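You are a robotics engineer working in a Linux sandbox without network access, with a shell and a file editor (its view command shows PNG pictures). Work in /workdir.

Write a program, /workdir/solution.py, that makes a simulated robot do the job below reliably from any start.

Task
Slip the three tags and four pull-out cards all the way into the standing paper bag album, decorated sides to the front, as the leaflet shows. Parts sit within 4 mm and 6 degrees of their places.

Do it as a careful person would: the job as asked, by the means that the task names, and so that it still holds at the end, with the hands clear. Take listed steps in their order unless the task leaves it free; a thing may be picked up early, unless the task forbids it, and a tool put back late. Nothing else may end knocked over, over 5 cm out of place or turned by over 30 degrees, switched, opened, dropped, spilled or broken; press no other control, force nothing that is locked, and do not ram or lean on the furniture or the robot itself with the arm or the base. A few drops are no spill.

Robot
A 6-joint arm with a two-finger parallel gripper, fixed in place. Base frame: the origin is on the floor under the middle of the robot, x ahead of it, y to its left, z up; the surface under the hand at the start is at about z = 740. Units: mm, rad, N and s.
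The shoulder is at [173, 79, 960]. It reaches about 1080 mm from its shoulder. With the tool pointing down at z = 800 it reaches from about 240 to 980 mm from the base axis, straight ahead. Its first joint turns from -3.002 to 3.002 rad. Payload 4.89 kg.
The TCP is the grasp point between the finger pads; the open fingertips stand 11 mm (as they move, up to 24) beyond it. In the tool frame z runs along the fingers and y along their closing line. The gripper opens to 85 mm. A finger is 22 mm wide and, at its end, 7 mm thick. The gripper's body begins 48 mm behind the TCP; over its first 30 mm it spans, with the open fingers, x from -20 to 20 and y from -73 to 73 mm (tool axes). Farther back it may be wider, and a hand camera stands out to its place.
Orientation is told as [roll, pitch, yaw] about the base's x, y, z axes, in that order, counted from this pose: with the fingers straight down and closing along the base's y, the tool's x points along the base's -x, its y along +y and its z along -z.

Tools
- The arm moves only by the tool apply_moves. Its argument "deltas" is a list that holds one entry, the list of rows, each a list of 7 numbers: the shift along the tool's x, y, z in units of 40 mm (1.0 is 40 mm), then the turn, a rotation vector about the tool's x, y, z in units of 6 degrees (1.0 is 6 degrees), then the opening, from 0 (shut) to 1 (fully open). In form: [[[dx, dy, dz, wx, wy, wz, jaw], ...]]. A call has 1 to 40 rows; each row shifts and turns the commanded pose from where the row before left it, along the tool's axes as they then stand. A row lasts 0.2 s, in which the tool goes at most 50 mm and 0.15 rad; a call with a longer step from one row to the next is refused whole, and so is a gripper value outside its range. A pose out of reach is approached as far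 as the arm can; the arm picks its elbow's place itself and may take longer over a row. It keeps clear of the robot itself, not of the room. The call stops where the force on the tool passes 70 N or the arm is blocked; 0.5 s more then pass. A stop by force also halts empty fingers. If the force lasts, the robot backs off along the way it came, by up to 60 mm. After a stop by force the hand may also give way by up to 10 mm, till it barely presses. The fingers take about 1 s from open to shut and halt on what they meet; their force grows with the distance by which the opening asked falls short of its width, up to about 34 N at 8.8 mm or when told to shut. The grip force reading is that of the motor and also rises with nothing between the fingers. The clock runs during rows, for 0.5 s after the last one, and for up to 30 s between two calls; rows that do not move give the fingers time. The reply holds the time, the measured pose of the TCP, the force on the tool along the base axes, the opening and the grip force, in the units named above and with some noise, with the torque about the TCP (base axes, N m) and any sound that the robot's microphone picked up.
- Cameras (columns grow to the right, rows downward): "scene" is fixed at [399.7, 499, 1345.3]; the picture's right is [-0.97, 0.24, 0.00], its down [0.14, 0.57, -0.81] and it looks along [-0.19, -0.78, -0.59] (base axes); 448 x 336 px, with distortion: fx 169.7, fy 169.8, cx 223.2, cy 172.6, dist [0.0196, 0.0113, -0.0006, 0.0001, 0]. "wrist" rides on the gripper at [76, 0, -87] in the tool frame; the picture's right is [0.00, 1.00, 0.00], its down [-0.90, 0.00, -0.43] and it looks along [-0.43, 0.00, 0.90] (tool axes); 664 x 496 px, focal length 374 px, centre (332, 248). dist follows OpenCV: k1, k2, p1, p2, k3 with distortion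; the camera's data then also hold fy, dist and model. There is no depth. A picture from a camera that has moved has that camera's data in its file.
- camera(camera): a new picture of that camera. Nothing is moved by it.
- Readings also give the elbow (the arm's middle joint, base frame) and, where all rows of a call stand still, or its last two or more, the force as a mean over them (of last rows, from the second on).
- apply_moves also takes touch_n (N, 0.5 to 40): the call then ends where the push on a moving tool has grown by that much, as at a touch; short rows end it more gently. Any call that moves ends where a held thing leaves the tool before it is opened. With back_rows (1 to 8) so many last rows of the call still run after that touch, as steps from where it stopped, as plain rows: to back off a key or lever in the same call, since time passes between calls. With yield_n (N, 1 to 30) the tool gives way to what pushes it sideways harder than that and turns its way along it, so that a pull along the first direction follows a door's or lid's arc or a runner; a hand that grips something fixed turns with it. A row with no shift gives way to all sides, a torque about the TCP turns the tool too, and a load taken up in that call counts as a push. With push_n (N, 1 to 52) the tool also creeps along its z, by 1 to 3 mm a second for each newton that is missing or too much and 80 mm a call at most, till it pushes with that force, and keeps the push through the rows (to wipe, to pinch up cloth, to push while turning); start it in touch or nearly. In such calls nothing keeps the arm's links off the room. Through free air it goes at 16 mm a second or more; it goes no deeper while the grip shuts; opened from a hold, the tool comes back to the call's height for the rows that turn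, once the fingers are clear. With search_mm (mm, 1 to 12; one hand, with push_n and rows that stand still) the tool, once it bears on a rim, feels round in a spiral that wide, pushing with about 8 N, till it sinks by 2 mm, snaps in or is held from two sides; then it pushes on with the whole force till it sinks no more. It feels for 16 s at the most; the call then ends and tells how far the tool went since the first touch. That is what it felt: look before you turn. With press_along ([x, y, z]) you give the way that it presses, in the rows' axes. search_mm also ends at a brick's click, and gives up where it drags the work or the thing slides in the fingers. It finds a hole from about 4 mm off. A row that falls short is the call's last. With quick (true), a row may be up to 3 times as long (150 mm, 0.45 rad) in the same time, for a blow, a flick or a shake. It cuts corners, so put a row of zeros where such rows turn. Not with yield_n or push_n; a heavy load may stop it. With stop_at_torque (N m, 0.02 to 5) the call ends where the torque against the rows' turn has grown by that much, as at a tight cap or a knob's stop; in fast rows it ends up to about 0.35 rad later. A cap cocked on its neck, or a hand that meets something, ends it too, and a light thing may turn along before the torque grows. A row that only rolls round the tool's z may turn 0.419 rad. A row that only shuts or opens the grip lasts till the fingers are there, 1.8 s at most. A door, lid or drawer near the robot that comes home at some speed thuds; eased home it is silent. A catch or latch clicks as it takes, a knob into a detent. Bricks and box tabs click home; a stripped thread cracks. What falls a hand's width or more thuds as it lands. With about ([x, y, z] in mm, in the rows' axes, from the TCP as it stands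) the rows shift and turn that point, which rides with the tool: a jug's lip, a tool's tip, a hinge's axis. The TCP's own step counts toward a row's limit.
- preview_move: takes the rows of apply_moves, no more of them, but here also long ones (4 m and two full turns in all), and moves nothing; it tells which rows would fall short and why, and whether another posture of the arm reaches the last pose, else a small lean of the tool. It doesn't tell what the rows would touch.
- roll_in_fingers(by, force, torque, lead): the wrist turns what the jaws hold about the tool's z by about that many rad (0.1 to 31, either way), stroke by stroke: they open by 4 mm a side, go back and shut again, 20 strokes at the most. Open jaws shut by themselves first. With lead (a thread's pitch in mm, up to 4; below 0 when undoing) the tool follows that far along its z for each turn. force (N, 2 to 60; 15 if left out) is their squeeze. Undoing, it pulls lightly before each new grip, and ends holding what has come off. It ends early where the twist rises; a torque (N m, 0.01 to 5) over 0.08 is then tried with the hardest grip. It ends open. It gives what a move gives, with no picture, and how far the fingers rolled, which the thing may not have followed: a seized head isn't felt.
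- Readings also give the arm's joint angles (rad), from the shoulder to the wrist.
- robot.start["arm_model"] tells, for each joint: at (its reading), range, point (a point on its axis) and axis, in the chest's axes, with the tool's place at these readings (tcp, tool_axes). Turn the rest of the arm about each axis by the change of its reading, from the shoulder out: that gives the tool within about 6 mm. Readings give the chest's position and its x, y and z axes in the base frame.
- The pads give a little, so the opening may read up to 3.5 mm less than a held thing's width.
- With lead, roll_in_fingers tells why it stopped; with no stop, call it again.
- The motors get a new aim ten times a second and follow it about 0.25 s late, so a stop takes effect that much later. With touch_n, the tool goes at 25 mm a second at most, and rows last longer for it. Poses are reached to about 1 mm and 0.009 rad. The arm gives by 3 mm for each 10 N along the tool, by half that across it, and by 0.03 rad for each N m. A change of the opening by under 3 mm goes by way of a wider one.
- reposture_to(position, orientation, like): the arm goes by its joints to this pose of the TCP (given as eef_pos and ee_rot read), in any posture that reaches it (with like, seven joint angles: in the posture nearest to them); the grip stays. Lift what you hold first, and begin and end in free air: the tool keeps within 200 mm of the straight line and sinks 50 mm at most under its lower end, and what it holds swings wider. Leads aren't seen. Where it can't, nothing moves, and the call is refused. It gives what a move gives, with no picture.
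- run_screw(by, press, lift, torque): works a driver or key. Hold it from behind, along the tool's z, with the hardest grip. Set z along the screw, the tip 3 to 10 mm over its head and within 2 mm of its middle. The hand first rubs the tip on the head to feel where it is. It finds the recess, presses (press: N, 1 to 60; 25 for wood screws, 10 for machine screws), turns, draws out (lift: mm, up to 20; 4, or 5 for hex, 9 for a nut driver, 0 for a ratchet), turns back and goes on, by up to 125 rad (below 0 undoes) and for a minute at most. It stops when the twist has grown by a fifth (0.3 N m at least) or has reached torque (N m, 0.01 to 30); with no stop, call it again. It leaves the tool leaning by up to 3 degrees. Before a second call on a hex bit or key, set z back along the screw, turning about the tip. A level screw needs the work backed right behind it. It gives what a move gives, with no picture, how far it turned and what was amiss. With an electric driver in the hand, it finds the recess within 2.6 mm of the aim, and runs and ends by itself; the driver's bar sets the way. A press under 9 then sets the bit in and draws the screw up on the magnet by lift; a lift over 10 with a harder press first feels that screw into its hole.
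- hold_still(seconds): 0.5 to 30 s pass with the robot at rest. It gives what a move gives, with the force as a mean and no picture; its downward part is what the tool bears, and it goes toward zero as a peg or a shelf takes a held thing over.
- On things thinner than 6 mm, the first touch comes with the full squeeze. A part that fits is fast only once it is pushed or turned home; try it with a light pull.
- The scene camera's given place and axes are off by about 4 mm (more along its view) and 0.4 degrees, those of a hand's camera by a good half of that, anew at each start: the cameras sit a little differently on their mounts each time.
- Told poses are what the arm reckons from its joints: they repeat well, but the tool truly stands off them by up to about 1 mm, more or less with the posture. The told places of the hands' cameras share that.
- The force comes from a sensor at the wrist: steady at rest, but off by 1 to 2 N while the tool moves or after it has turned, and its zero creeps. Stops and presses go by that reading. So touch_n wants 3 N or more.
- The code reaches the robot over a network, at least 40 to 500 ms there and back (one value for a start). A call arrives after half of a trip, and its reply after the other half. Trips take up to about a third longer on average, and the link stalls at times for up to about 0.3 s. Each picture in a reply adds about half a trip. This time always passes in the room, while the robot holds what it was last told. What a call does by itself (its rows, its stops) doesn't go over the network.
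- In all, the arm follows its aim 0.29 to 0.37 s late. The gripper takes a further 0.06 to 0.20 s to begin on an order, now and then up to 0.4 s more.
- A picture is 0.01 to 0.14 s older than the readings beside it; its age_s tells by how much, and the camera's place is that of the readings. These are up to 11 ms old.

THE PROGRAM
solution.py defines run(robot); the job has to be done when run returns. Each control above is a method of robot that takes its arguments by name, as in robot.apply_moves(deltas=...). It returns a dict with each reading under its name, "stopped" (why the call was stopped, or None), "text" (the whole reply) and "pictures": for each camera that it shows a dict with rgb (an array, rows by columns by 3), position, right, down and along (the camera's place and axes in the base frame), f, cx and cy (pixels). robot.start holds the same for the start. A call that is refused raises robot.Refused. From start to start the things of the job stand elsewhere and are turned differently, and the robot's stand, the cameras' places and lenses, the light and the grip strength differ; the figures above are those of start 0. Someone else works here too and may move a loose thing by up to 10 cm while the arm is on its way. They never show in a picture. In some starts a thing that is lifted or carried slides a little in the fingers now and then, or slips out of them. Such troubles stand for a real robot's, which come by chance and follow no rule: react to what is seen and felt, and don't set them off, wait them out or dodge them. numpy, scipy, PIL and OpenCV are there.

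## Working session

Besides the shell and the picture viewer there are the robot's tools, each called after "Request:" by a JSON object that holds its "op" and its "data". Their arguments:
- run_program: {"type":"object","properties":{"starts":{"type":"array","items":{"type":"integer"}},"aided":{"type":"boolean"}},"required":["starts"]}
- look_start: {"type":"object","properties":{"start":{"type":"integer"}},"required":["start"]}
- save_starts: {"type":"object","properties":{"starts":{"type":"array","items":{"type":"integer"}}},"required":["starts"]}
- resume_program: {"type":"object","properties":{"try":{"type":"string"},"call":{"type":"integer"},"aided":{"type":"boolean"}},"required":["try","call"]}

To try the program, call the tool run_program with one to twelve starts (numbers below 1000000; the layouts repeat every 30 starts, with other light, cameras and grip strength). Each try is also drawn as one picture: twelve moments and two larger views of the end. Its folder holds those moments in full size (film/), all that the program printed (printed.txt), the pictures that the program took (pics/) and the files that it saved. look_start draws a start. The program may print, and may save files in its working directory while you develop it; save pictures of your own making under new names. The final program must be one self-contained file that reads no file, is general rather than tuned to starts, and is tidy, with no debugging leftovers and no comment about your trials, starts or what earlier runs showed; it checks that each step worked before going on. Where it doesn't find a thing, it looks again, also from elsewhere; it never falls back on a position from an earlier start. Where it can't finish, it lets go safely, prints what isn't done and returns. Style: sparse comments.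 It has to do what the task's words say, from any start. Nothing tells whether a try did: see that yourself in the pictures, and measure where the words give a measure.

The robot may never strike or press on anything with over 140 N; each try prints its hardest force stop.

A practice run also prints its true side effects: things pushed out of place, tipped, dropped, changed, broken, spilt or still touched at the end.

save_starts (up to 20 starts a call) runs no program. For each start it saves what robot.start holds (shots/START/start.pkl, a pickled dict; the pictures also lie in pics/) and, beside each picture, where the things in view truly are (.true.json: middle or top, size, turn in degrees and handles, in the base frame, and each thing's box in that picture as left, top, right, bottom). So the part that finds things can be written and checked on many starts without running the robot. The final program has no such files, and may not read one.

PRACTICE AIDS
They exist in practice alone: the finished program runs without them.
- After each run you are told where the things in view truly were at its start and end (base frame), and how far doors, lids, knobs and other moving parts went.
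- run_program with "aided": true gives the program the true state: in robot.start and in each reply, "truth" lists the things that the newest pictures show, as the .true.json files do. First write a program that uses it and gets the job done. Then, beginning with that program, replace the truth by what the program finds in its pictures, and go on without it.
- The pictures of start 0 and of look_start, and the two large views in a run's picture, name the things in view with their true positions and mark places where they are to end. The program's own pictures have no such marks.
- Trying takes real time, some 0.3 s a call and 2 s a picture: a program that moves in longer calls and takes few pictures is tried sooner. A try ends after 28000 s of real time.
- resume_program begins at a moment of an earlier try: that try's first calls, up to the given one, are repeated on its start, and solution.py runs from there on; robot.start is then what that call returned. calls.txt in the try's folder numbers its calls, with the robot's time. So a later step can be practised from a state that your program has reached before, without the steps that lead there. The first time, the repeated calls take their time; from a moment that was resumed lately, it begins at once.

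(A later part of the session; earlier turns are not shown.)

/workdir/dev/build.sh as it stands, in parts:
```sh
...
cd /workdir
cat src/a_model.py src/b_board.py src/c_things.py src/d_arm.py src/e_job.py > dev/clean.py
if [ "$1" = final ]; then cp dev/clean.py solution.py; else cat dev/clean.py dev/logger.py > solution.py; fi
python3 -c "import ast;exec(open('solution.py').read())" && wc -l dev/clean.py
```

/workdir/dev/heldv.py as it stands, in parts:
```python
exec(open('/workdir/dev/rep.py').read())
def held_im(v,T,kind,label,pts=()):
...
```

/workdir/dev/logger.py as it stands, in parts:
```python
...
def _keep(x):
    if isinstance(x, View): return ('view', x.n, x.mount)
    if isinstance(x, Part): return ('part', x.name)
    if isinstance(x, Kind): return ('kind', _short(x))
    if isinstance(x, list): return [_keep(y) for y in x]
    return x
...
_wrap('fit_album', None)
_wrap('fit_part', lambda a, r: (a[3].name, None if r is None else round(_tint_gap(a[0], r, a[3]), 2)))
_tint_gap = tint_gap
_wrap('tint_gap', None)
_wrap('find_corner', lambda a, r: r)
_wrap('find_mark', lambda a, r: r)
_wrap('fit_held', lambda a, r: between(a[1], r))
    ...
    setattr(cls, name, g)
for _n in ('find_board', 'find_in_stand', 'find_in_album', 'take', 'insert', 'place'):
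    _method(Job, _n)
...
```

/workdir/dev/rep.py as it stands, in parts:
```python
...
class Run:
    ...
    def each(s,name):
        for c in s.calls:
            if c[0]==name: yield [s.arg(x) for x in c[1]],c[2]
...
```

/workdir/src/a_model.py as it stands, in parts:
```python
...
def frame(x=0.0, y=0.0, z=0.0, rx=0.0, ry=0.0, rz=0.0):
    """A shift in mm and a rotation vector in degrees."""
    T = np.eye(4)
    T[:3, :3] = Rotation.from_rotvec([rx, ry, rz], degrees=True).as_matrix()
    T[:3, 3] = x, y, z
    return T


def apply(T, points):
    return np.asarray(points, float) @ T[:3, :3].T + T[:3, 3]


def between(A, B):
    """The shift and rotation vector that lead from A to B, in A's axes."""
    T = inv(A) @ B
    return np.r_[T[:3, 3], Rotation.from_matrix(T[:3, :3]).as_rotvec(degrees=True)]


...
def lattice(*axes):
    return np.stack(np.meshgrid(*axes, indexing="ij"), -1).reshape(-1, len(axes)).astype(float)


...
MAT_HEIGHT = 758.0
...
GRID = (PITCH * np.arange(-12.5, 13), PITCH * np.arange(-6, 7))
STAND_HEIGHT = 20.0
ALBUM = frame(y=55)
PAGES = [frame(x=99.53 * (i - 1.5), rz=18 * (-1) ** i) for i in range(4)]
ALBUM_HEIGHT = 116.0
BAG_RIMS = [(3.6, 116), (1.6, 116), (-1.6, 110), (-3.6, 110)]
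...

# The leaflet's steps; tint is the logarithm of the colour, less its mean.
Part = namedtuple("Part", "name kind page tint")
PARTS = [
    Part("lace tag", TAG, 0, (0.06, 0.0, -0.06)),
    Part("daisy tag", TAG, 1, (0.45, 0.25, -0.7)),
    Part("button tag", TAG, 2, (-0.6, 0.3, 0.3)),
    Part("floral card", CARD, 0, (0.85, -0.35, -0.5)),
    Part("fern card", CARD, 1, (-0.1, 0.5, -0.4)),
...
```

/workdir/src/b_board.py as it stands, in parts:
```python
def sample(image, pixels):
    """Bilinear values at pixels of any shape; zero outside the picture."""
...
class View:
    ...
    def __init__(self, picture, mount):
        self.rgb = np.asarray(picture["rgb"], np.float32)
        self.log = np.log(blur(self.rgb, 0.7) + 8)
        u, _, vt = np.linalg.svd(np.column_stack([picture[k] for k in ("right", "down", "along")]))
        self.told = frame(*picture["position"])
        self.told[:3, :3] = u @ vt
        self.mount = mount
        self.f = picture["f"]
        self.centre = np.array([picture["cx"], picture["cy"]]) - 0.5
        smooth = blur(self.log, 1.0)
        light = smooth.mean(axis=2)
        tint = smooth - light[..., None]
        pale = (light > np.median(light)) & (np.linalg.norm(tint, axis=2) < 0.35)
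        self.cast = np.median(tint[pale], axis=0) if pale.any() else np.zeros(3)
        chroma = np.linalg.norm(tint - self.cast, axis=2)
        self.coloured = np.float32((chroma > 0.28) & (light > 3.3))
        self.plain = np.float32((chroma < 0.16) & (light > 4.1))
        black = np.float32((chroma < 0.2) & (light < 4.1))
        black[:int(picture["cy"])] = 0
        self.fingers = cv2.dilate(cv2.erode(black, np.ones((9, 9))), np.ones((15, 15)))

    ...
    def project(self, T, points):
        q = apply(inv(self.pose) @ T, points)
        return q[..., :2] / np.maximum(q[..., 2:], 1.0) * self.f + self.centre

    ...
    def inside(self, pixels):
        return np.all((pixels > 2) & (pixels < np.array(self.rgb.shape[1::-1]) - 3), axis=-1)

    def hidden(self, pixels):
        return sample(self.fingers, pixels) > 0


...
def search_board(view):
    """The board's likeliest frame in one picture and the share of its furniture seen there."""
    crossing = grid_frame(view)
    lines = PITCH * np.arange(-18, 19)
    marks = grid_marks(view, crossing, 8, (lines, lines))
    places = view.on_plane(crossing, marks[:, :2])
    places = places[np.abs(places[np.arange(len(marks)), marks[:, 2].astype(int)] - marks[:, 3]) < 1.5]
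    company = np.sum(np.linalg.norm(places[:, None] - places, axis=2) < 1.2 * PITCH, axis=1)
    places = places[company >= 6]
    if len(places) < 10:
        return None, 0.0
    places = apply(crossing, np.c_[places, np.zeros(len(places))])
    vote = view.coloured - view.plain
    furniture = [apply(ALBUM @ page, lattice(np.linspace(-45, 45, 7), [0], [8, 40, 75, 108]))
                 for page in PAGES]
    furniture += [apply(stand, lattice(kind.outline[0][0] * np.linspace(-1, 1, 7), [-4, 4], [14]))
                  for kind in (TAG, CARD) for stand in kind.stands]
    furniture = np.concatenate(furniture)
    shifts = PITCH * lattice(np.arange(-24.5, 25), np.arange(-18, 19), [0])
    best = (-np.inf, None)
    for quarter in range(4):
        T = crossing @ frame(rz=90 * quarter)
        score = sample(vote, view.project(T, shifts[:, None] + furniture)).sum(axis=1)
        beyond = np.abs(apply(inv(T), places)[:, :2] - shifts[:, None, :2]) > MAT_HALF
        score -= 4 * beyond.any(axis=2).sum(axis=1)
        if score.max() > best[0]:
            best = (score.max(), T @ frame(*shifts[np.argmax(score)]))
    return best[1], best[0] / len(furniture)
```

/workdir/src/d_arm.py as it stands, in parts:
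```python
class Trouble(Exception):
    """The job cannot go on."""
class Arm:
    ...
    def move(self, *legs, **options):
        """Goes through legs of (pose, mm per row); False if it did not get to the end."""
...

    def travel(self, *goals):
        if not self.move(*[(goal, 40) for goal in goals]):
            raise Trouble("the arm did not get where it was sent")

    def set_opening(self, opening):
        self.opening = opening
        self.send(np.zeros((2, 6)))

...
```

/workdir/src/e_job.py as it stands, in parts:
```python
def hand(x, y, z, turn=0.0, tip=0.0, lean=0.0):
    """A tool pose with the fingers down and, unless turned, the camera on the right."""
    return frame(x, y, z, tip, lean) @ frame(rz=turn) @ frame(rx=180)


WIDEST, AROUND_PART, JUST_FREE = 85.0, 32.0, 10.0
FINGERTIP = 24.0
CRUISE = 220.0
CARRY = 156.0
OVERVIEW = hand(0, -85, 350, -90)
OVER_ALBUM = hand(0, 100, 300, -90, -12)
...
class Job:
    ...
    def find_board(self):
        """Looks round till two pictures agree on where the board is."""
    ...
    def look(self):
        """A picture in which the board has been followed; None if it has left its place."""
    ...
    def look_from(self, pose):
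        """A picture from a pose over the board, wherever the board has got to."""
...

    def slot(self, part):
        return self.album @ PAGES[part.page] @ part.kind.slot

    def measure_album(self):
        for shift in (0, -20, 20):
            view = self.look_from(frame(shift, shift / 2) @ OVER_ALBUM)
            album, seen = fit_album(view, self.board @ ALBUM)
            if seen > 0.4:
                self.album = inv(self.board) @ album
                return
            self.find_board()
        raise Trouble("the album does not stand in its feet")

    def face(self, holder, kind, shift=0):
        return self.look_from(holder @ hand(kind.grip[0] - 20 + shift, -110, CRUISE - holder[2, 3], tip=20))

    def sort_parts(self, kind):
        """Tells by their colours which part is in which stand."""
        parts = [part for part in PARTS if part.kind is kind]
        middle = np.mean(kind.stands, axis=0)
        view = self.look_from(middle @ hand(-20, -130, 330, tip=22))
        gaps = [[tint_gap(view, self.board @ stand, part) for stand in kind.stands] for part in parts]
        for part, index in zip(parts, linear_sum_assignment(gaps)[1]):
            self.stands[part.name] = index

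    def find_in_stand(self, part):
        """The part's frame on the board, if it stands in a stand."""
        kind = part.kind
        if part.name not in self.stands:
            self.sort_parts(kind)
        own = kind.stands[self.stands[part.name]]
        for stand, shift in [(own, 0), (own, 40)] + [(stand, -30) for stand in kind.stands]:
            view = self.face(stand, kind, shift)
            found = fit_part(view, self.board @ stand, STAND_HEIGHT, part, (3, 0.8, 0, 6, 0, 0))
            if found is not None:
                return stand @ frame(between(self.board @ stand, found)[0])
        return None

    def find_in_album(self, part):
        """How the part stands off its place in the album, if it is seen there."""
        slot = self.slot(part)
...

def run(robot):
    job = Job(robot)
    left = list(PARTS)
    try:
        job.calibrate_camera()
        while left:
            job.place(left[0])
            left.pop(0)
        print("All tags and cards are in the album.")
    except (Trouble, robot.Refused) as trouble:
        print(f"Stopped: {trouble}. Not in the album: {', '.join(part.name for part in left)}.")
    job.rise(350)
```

View /tmp/m.png

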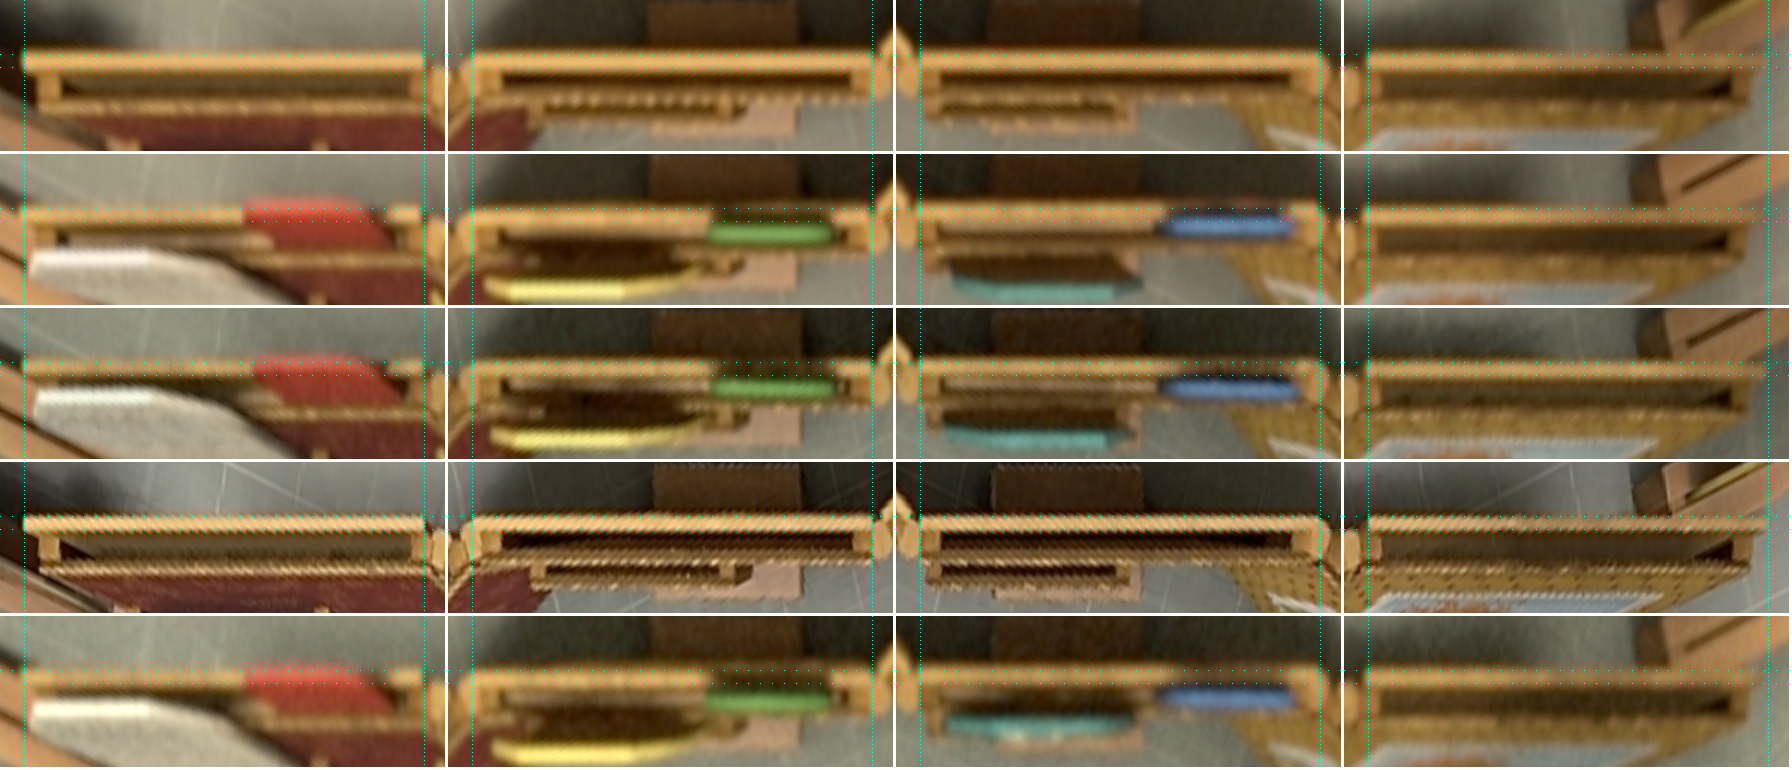

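```bash
cd /workdir && cat > src/c_things.py <<'E'


STEP = 0.25


def pieces(corners, length):
    """Cuts a line through the corners into short straight pieces."""
    ends = [np.linspace(a, b, 2 + int(np.linalg.norm(b - a) / length))
            for a, b in zip(corners[:-1], corners[1:])]
    return np.concatenate([np.stack([e[:-1], e[1:]], axis=1) for e in ends])


def fit_edges(view, T, edges, reach, rate):
    """Moves a frame by up to reach till its edges lie on the picture's.

    rate turns the colours across each edge, from its left to its right, into votes of 0 to 1.
    Returns the frame and the share of the edges that are seen there.
    """
    reach = np.array(reach, float)
    ends = view.project(T, edges)
    shown = view.inside(ends).all(axis=1) & ~view.hidden(ends).any(axis=1)
    if shown.sum() < max(5, len(edges) / 3):
        return T, 0.0
    edges, ends = edges[shown], ends[shown]
    along = ends[:, 1] - ends[:, 0]
    normal = along[:, ::-1] * [-1, 1] / np.linalg.norm(along, axis=1, keepdims=True)
    moves = np.diag(reach)[reach > 0]
    middle = edges.mean(axis=1)
    effect = np.array([np.sum(normal * (view.project(T @ frame(*m), middle)
                                        - view.project(T @ frame(*-m), middle)), axis=1) / 2
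                       for m in moves])
    half = int((np.abs(effect).sum(axis=0).max() + 8) / STEP)
    line = ends[:, :1] + np.linspace(0.1, 0.9, 12)[:, None] * along[:, None]
    across = STEP * np.arange(-half, half + 1)[:, None] * normal[:, None]
    strength = rate(sample(view.balanced, line[:, None] + across[:, :, None]).mean(axis=2))

    def votes(changes):
        index = np.clip(np.rint(changes @ effect / STEP).astype(int) + half, 0, 2 * half)
        return strength[np.arange(len(edges)), index]

    counts = 2 * np.ceil(np.abs(effect).max(axis=1) / 0.8).astype(int) + 1
    tries = lattice(*[np.linspace(-1, 1, n) for n in counts])
    best = tries[np.argmax(votes(tries).mean(axis=1))]
    tries = best + lattice(*[np.linspace(-2, 2, 13) / (n - 1) for n in counts])
    best = tries[np.argmax(votes(tries).mean(axis=1))]
    return T @ frame(*best @ moves), np.mean(votes(best) > 0.4)


def fit_album(view, album):
    """The album's frame from the tan tops of its back walls, seen from above."""
    def rate(colours):
        tan = colours[..., 0] - colours[..., 2]
        ridge = -gaussian_filter1d(tan - tan.mean(axis=1, keepdims=True), 1.1 / STEP, order=2) / STEP ** 2
        return np.maximum(ridge, 0) / (ridge.max(axis=1, keepdims=True) + 1)

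    edges = [pieces(apply(page, np.add(BACK_RIM, [(-42, 0, 0), (42, 0, 0)])), 9) for page in PAGES]
    return fit_edges(view, album, np.concatenate(edges), (3, 1.3, 0, 0, 0, 0.5), rate)


def tints(colours):
    log = np.log(colours + 8)
    return log - log.mean(axis=-1, keepdims=True)


def tint_gap(colours, tint):
    """An angle that grows with the difference in hue, less so with that in saturation."""
    found = tints(colours)
    sizes = (np.sum(found ** 2, axis=-1) + 0.09) * (np.dot(tint, tint) + 0.09)
    return np.arccos(np.minimum((found @ tint + 0.09) / np.sqrt(sizes), 1))


def patch_colour(view, T, kind):
    patch = lattice(np.linspace(-7, 7, 8), [0], np.linspace(-3, 3, 4)) + kind.patch
    return np.median(sample(view.balanced, view.project(T, patch)), axis=0)


def silhouette(view, T, kind):
    """A part's outline, clockwise in the picture, each piece on the face that bounds it there."""
    edges = pieces(np.insert(kind.outline + kind.outline[:1], 1, 0, axis=1), 7)
    sight = (inv(T) @ view.pose)[:3, 3] - edges[:, 0]
    outward = np.cross(edges[:, 1] - edges[:, 0], [0, 1, 0])
    far = np.sign(np.sum(sight * outward, axis=1)) * -np.sign(sight[:, 1])
    edges[..., 1] = far[:, None] * THICKNESS / 2
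    return edges if sight[0, 1] < 0 else edges[:, ::-1]


def outline_votes(colours, tint):
    """Votes for steps that have the tint on their right and something else on their left."""
    slope = np.linalg.norm(gaussian_filter1d(colours, 0.8 / STEP, axis=1, order=1), axis=2) / STEP
    inner, outer = (np.roll(colours, int(shift / STEP), axis=1) for shift in (-2.5, 2.5))
    alike = np.clip(2.2 - tint_gap(inner, tint) / 0.25, 0, 1)
    tinted = np.linalg.norm(tints(inner) - tints(outer), axis=2)
    slope *= alike * (0.5 + np.minimum(tinted / 0.3, 1))
    return slope / (maximum_filter1d(slope, int(6 / STEP), axis=1) + 2)


def fit_part(view, holder, depth, part, reach):
    """The frame of a part that stands in a slot so deep; None if it is not there."""
    edges = silhouette(view, holder, part.kind)
    T, seen = fit_edges(view, holder, edges[edges[..., 2].min(axis=1) > depth + 2], reach,
                        lambda colours: outline_votes(colours, part.tint))
    return T if seen > 0.62 and tint_gap(patch_colour(view, T, part.kind), part.tint) < 0.45 else None


def fan(view, start, end, rows, columns):
    """Colours and pixels of lines that set out beside start and meet at end."""
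    length = np.linalg.norm(end - start)
    along = (end - start) / length
    aside = np.outer(1 - rows / length, columns)
    pixels = start + rows[:, None, None] * along + aside[..., None] * along[::-1] * [1, -1]
    return sample(view.balanced, pixels), pixels


def find_corner(view, T, kind):
    """The pixel where the right edge of a held part ends, against the mat."""
    corner = np.array(kind.corner)
    tip, root = view.project(T, [corner, [corner[0], 0, kind.grip[2] + 15]])
    rows = np.arange(-60, 40, STEP)
    pixels = fan(view, tip, root, rows, np.arange(-8, 8.1, STEP))[1]
    image = cv2.GaussianBlur(view.balanced, (5, 3), 0.8, sigmaY=0.5)
    ground = (sample(image, pixels - [4, 0]) + sample(image, pixels + [4, 0])) / 2
    ridge = (sample(image, pixels) - ground) / (ground.mean(axis=1, keepdims=True) + 8)
    ridge -= 0.6 * ridge.mean(axis=2, keepdims=True)
    size = np.linalg.norm(gaussian_filter1d(ridge, 1 / STEP, axis=0), axis=2)
    column = 4 + np.argmax(size[rows > 5, 4:-4].mean(axis=0))
    contrast = np.median(size[rows > 5, column])
    row = np.argmin(np.cumsum(np.minimum(size[:, column] / max(0.4 * contrast, 0.045), 2) - 1))
    if contrast < 0.05 or not 16 < row < len(rows) - 80:
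        return None
    end = ridge[row + 8:row + 56, column - 4:column + 5].mean(axis=0)
    best = np.argmax(np.linalg.norm(end, axis=1))
    column += best - 4
    rise = gaussian_filter1d(ridge[:, column] @ end[best], 1.2 / STEP, order=1)
    return pixels[row - 16 + np.argmax(rise[row - 16:row + 17]), column]


def find_tab(view, T, tint):
    """The pixel on a held card's right edge where kraft gives way to the tab's colour."""
    low, high = view.project(T, np.add(TAB_ROOT, [(0, 0, -42), (0, 0, 9)]))
    colours, pixels = fan(view, low, high, np.arange(0, np.linalg.norm(high - low), STEP), [-1, 0, 1])
    rise = gaussian_filter1d(tints(colours.mean(axis=1)) @ np.subtract(tint, KRAFT), 1.5 / STEP, order=1)
    return pixels[np.argmax(rise), 1]


def fit_held(view, T, part):
    """The frame of a part that was gripped at T and may since have slid; a card also swings."""
    kind = part.kind
    corner = find_corner(view, T, kind)
    pivot = frame(*kind.grip) @ frame(z=15)
    spread = np.array([0.2, 0.6, 12, 0.4, 5 if kind is CARD else 0, 0])

    def moved(c):
        return T @ pivot @ frame(*c * spread) @ inv(pivot)

    def errors(c, tab):
        tip, root = view.project(moved(c), [kind.corner, TAB_ROOT])
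        return np.r_[c, [] if corner is None else (tip - corner) / (0.2, 0.5),
                     [] if tab is None else root[1] - tab[1]]

    change = least_squares(errors, np.zeros(6), args=(None,)).x
    if kind is CARD:
        tab = find_tab(view, moved(change * [0, 1, 0, 1, 0, 0]), part.tint)
        change = least_squares(errors, change, args=(tab,)).x
    return moved(change)
E
python3 - <<'E'
s=open('src/a_model.py').read()
a=s.index('ALBUM_HEIGHT'); b=s.index("# The leaflet's steps")
s=s[:a]+'''BACK_RIM = (0, 2.6, 116)
THICKNESS = 1.6

# frame: the middle of a slot's floor. The heights above it are those of its mouth, of the wall
# behind it and of what the fingertips must stay over. berth: the gap kept in passing that wall.
Slot = namedtuple("Slot", "frame mouth wall top berth")
POCKET = Slot(frame(-19, -5.35, 32), mouth=44, wall=78, top=84, berth=2.5)
BAG = Slot(frame(z=4), mouth=106, wall=112, top=112, berth=0.7)


def stands(x, ys):
    return [Slot(frame(x, y), mouth=20, wall=20, top=20, berth=0) for y in ys]


# patch: a bit of the face in the part's own colour. corner: where its right edge ends, seen
# from the hand. grip: where the fingertips go.
Kind = namedtuple("Kind", "outline patch corner grip stands slot")
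TAG = Kind(
    outline=[(-16.2, 0), (-21.1, 2.1), (-23.2, 7), (-23.2, 90), (-13, 104),
             (13, 104), (23.2, 90), (23.2, 7), (21.1, 2.1), (16.2, 0)],
    patch=(0, 0, 96), corner=(22.9, 0, 5.2), grip=(0, 0, 60),
    stands=stands(265, (-95, -20, 55)), slot=POCKET)
CARD = Kind(
    outline=[(-36.2, 0), (-41.1, 2.1), (-43.2, 7), (-43.2, 104), (11, 104), (11, 119), (14.2, 126.8),
             (22, 130), (31.2, 130), (39, 126.8), (42.2, 119), (42.2, 104), (43.2, 102), (43.2, 7),
             (41.1, 2.1), (36.2, 0)],
    patch=(27, 0, 121), corner=(42.8, 0, 5.2), grip=(22, 0, 87),
    stands=stands(-275, (-105, -37, 31, 99)), slot=BAG)
TAB_ROOT = (42.2, 0, 105.2)

'''+s[b:]
s=s.replace("STAND_HEIGHT = 20.0\n","")
s+="KRAFT = (0.3, 0.05, -0.35)\n"
open('src/a_model.py','w').write(s)
s=open('src/b_board.py').read()
s=s.replace("apply(stand, lattice(kind.outline[0][0] *","apply(stand.frame, lattice(kind.corner[0] *")
s=s.replace("        chroma = np.linalg.norm(tint - self.cast, axis=2)\n","        self.balanced = np.float32(self.rgb / np.exp(self.cast))\n        chroma = np.linalg.norm(tint - self.cast, axis=2)\n")
open('src/b_board.py','w').write(s)

s=open('src/e_job.py').read()
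a=s.index('    def slot(self')
s=s[:a]+'''    def slot(self, part):
        slot = part.kind.slot
        return slot._replace(frame=self.album @ PAGES[part.page] @ slot.frame)

    def measure_album(self):
        for shift in (0, -20, 20):
            view = self.look_from(frame(shift, shift / 2) @ OVER_ALBUM)
            album, seen = fit_album(view, self.board @ ALBUM)
            if seen > 0.5:
                self.album = inv(self.board) @ album
                return
            self.find_board()
        raise Trouble("the album does not stand in its feet")

    def sort_parts(self, kind):
        """Tells by their colours which part is in which stand."""
        parts = [part for part in PARTS if part.kind is kind]
        middle = np.mean([stand.frame for stand in kind.stands], axis=0)
        view = self.look_from(middle @ hand(-20, -130, 330, tip=22))
        colours = np.array([patch_colour(view, self.board @ stand.frame, kind) for stand in kind.stands])
        order = linear_sum_assignment([tint_gap(colours, part.tint) for part in parts])[1]
        self.stands.update({part.name: kind.stands[i] for part, i in zip(parts, order)})

    def find_in(self, slot, part):
        """Where the part stands on the floor of a slot, by two pictures that agree; else None."""
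        play = np.degrees(2.0 / slot.mouth)
        shifts = []
        for side in (0, 45, -35):
            view = self.look_from(slot.frame @ hand(part.kind.grip[0] - 20 + side, -110,
                                                    CRUISE - slot.frame[2, 3], tip=20))
            found = fit_part(view, self.board @ slot.frame, slot.mouth, part, (3, 1.2, 0, play, 0, 0))
            if found is not None:
                shifts.append(between(self.board @ slot.frame, found)[0])
                if len(shifts) > 1 and np.min(np.diff(sorted(shifts))) < 2:
                    return slot.frame @ frame(np.median(shifts))
        return None

    def take(self, part, place):
        """Draws the part out of its slot; gives its frame in the tool, or None if it is not held."""
        arm = self.arm
        x, _, z = part.kind.grip
        grip = place @ hand(x, 0, z + FINGERTIP)
        arm.opening = AROUND_PART
        arm.travel(self.board @ frame(z=85) @ grip)
        if self.look() is None:
            return None
        if not arm.move((self.board @ grip, 5), touch_n=5):
            return None
        arm.set_opening(0)
        self.look()
        if not arm.holding:
            return None
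        off = between(self.board @ grip, arm.pose)
        arm.move((frame(z=30) @ arm.pose, 10), (frame(z=CARRY - place[2, 3]) @ arm.pose, 30))
        return frame(-off[0], 0, -off[2], ry=-off[4]) @ inv(grip) @ place if arm.holding else None

    def insert(self, part, gripped, slot):
        """Lowers the held part into a slot as far as the fingers allow; False if it does not go in."""
        arm = self.arm
        high = CARRY - slot.frame[2, 3]
        held = gripped

        def at(x, y, z):
            return self.board @ slot.frame @ frame(x, y, z) @ inv(held)

        for dx, dy in AIMS:
            view = self.look_from(slot.frame @ frame(0, -40, high) @ inv(gripped))
            if not arm.holding:
                return False
            trimming = max(0.0, arm.reading["opening"] - THICKNESS)
            held = inv(arm.pose) @ fit_held(view, arm.pose @ frame(y=-trimming / 2) @ gripped, part)
            arm.move((at(0, -40, high - 15), 15), (at(dx, -slot.berth, high - 15), 15),
                     (at(dx, -slot.berth, high - 30), 5))
            if self.look() is None:
                continue
            clear = arm.move((at(dx, -slot.berth, slot.wall + 9), 3), touch_n=3)
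            if clear and self.look() is not None and arm.holding:
                clear = arm.move((at(dx, -slot.berth, slot.wall - 1), 1.5),
                                 (at(dx, dy, max(slot.mouth + 2, slot.wall - 15)), 1.5),
                                 (at(dx, dy, slot.mouth - 8), 1.2), touch_n=3)
                if clear:
                    self.look()
                    end = max(-4, slot.top + 2.5 - apply(inv(held), (0, 0, FINGERTIP))[2])
                    arm.move((at(dx / 2, 0, end + 5), 5), (at(dx / 2, 0, end), 1.2), touch_n=3.5)
                    if between(self.board @ slot.frame, arm.pose @ held)[2] < max(end + 5, slot.mouth - 20):
                        return True
            if not arm.holding:
                return False
            self.rise(at(0, 0, high - 15)[2, 3] - MAT_HEIGHT, 8)
        return False

    def let_go(self):
        if self.arm.opening == 0:
            self.arm.set_opening(JUST_FREE)
        self.rise(CRUISE, 15)
        self.arm.opening = WIDEST

    def place(self, part):
        if part.name not in self.stands:
            self.sort_parts(part.kind)
        for _ in range(5):
            self.measure_album()
            place = self.find_in(self.stands[part.name], part)
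            if place is None:
                raise Trouble(f"the {part.name} is not in its stand")
            held = self.take(part, place)
            if held is not None and not self.insert(part, held, self.slot(part)) and self.arm.holding:
                raise Trouble(f"the {part.name} does not go in")
            self.let_go()
            if held is not None and self.find_in(self.slot(part), part) is not None:
                return
        raise Trouble(f"the {part.name} cannot be held")


'''+s[s.index('def run(robot)'):]
s=s.replace("CARRY = 156.0","CARRY = 178.0\nAIMS = [(0, 0.4), (0, 1.0), (1.3, 0.6), (-1.3, 0.6), (0, 1.8), (2.6, 0.8), (-2.6, 0.8)]")
open('src/e_job.py','w').write(s)
s=open('src/d_arm.py').read()
s=s.replace('''    def travel(self, *goals):
        if not self.move(*[(goal, 40) for goal in goals]):
            raise Trouble("the arm did not get where it was sent")
''','''    def travel(self, goal):
        """A free move; only the loss of a held part may cut it short."""
        held = self.holding
        if not self.move((goal, 40)) and not (held and not self.holding and self.move((goal, 40))):
            raise Trouble("the arm did not get where it was sent")
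''')
open('src/d_arm.py','w').write(s)
s=open('dev/logger.py').read()
s=s.replace("round(_tint_gap(a[0], r, a[3]), 2)))","round(float(tint_gap(patch_colour(a[0], r, a[3].kind), a[3].tint)), 2)))").replace("_tint_gap = tint_gap\n_wrap('tint_gap', None)\n","").replace('find_mark','find_tab').replace("'find_in_stand', 'find_in_album'","'find_in'")
s=s.replace("    if isinstance(x, list): return [_keep","    if callable(x): return None\n    if isinstance(x, Slot): return tuple(x)\n    if isinstance(x, list): return [_keep")
open('dev/logger.py','w').write(s)
E
dev/build.sh
cat > /tmp/a.py <<'E'
exec(open('dev/rep.py').read())
tt={p.name:[] for p in PARTS}
for d in sorted(glob.glob('runs/014_*')):
    r=Run(d); o=[]
    for a,res in r.each('fit_album'):
        T,s=fit_album(*a); b=between(a[1],T); o.append('(%.1f %.1f %.2f|%.2f)'%(b[0],b[1],b[5],s))
    print(d[-7:],*o); o=[]
    for a,res in r.each('fit_part'):
        v,h,dep,part,reach=a; e=silhouette(v,h,part.kind)
        T,s=fit_edges(v,h,e[e[...,2].min(1)>dep+2],(3,1.2,0,np.degrees(2/dep),0,0),lambda c:outline_votes(c,part.tint))
        o.append('%s%s%.1f|%d'%(part.name[:2],'S' if dep==20 else 'A',between(h,T)[0],100*s))
        if s>0.7: tt[part.name].append(tints(patch_colour(v,T,part.kind)))
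    print('    ',*o)
for k,v in tt.items(): print(k,np.mean(v,0),np.std(v,0))
E
python3 /tmp/a.py
```

```text
734 dev/clean.py
start10 (-0.0 -0.2 -0.03|1.00) (0.0 -0.4 0.08|1.00) (0.0 -0.4 0.08|1.00)
     laS-1.1|89 laA0.6|86 daS0.6|100 daA1.1|100 buS0.0|96
start13 (-0.2 0.0 -0.00|1.00) (-0.0 -0.2 -0.03|1.00) (0.0 -0.2 -0.06|1.00) (1.2 -0.1 -0.06|1.00) (1.5 -0.1 -0.06|1.00) (1.5 0.0 -0.11|0.93) (1.2 -0.1 -0.14|0.93)
     laS-0.9|85 laA-0.4|95 daS0.4|100 daA0.2|90 buS0.4|100 buA2.1|100 flS0.6|91 flA0.5|100 feS-0.6|76 feA-0.9|92 doS-0.6|74 doA-1.5|100 stS0.5|95 stA0.9|100
start18 (0.0 -0.2 0.00|1.00) (-0.3 -0.2 0.00|1.00) (0.0 -0.2 -0.00|1.00) (0.0 -0.4 0.03|1.00) (-0.5 -0.4 0.17|0.93) (-0.5 -0.7 -0.06|0.93) (-1.2 -0.2 -0.08|1.00)
     laS-0.8|89 laA-0.1|95 daS0.6|96 daA-0.9|100 buS0.3|96 buA0.8|90 flS0.6|91 flA0.1|85 feS-0.4|76 feA-2.4|28 feA-2.1|28 feA-2.5|14 doS0.1|78 doA-0.1|100 stS0.5|93 stA0.9|100
start21 (0.3 -0.1 -0.03|1.00) (1.0 -0.1 0.03|1.00) (0.0 -0.2 0.11|1.00) (0.0 -0.2 0.11|1.00) (0.0 -0.2 0.11|1.00) (0.0 -0.2 0.11|0.93) (0.5 -0.1 0.03|0.93)
     laS-1.0|92 laA-0.2|90 daS0.4|100 daA-0.1|90 buS0.1|96 buA-0.5|100 flS0.7|91 flA-1.1|100 feS-0.5|72 feA1.4|100 doS-0.4|72 doA-0.9|100 stS0.7|93 stA1.0|100
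start22 (-0.2 -0.1 0.03|1.00) (-0.8 -0.1 0.08|1.00) (-0.8 -0.1 0.08|1.00) (-0.8 -0.1 0.08|1.00) (-0.7 -0.1 0.03|0.93) (-0.2 -0.1 0.03|0.93) (0.0 -0.1 0.03|0.95)
     laS-1.2|96 laA-1.8|100 daS0.5|100 daA0.8|90 buS0.0|96 buA-0.4|100 flS0.6|91 flA-0.5|100 feS-0.4|76 feA-1.9|92 doS-0.4|74 doA-1.7|100 stS0.9|97 stA0.2|100
start23 (0.0 -0.2 -0.00|1.00) (-1.0 -0.3 0.17|1.00) (-1.0 -0.1 0.17|1.00) (-0.2 -0.1 0.17|1.00) (-0.0 0.0 0.17|1.00) (0.3 0.1 0.11|0.95)
     laS-0.8|89 laA-1.7|100 daS0.4|92 daA-0.4|90 buS0.4|92 buA1.9|90 flS0.7|91 flA0.6|92 feS-0.2|76 feA0.6|78 feS-3.4|0 feS-3.5|0 feS-3.4|0 feS-3.4|0 feS-3.4|0 feS-3.4|0
start24 (0.0 -0.2 0.00|1.00) (0.0 -0.4 0.14|1.00) (0.0 -0.3 0.14|1.00) (-0.0 -0.3 0.14|1.00) (-0.2 -0.4 0.06|1.00) (0.0 -0.4 0.03|0.93)
     laS0.2|100 laA-0.0|100 daS0.4|96 daA0.9|100 buS0.3|96 buA0.4|100 flS0.8|91 flA0.2|100 feS-0.4|76 feA-1.0|78 feS-3.4|0 feS-3.5|0 feS-3.4|0 feS-3.4|0 feS-3.4|0 feS-3.4|0
start25 (-0.2 -0.1 0.03|1.00) (-1.2 -0.1 0.14|1.00) (-1.5 -0.1 0.06|1.00) (-1.2 -0.1 0.14|1.00) (-1.3 -0.1 0.17|0.97) (-0.8 -0.0 0.06|0.97) (-1.5 0.1 0.11|0.95)
     laS-0.9|100 laA-1.6|86 daS0.5|100 daA-1.1|90 buS0.0|100 buA1.9|95 flS0.5|91 flA-0.6|100 feS-0.4|76 feA-1.0|100 doS-0.3|72 doA-1.0|100 stS0.8|95
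start26 (0.3 -0.1 -0.03|1.00) (0.2 -0.1 -0.03|1.00) (0.2 -0.1 -0.03|1.00) (0.0 -0.2 0.00|1.00) (0.2 -0.3 0.08|1.00) (0.2 -0.3 0.08|0.93) (0.3 -0.2 0.08|0.93)
     laS-0.9|92 laA0.1|95 daS0.4|96 daA0.5|100 buS0.3|96 buA0.1|100 flS0.6|91 flA-1.1|100 feS-0.5|76 feA0.9|92 doS-0.4|74 doA0.4|100 stS0.5|97 stA0.4|100
start27 (0.0 -0.2 -0.03|1.00) (0.0 -0.2 0.00|1.00) (0.0 -0.2 0.00|1.00) (-0.0 -0.2 -0.00|1.00) (-0.0 -0.2 0.03|0.93) (-0.5 -0.1 -0.03|0.95) (0.0 -0.0 -0.08|0.95)
     laS-0.9|96 laA-0.6|95 daS0.4|100 daA0.1|100 buS0.3|96 buA-1.0|95 flS0.6|91 flA0.7|100 feS-0.6|76 feA0.0|85 doS-0.6|74 doA-0.9|100 stS0.5|93 stA1.1|100
_start6 (-0.2 -0.4 0.03|1.00) (-0.2 -0.4 0.11|1.00) (-0.2 -0.3 0.06|1.00) (-0.0 -0.4 0.08|1.00) (1.2 -0.1 0.06|1.00) (1.2 -0.2 0.03|0.93) (1.2 -0.1 0.03|0.93)
     laS-1.0|85 laA0.1|95 daS0.5|96 daA0.9|100 buS0.4|96 buA1.2|100 flS0.9|91 flA2.3|100 feS-0.4|76 feA1.4|92 doS-0.4|74 doA0.7|100 stS1.0|93 stA0.7|92
_start8 (0.0 -0.2 -0.00|1.00) (-0.2 -0.3 0.06|1.00) (-0.2 -0.3 0.06|1.00) (0.0 -0.2 0.03|1.00) (0.0 -0.2 0.03|0.93) (0.0 -0.2 0.03|1.00) (0.0 -0.1 -0.03|1.00)
     laS-0.8|96 laA-0.7|95 daS0.4|92 daA0.2|95 buS0.4|96 buA-0.8|90 flS0.6|91 flA0.2|85 feS0.3|80 feA-1.8|85 doS0.2|76 doA-1.1|85 stS0.5|91 stA0.1|92
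lace tag [ 0.03  0.   -0.03] [0.02 0.01 0.02]
daisy tag [ 0.39  0.23 -0.62] [0.01 0.01 0.01]
button tag [-0.49  0.24  0.25] [0.01 0.   0.01]
floral card [ 0.78 -0.22 -0.56] [0.01 0.01 0.02]
fern card [-0.05  0.4  -0.36] [0.01 0.01 0.01]
dotted card [-0.49  0.01  0.48] [0.01 0.01 0.01]
striped card [ 0.78  0.21 -0.99] [0.02 0.02 0.03]
```

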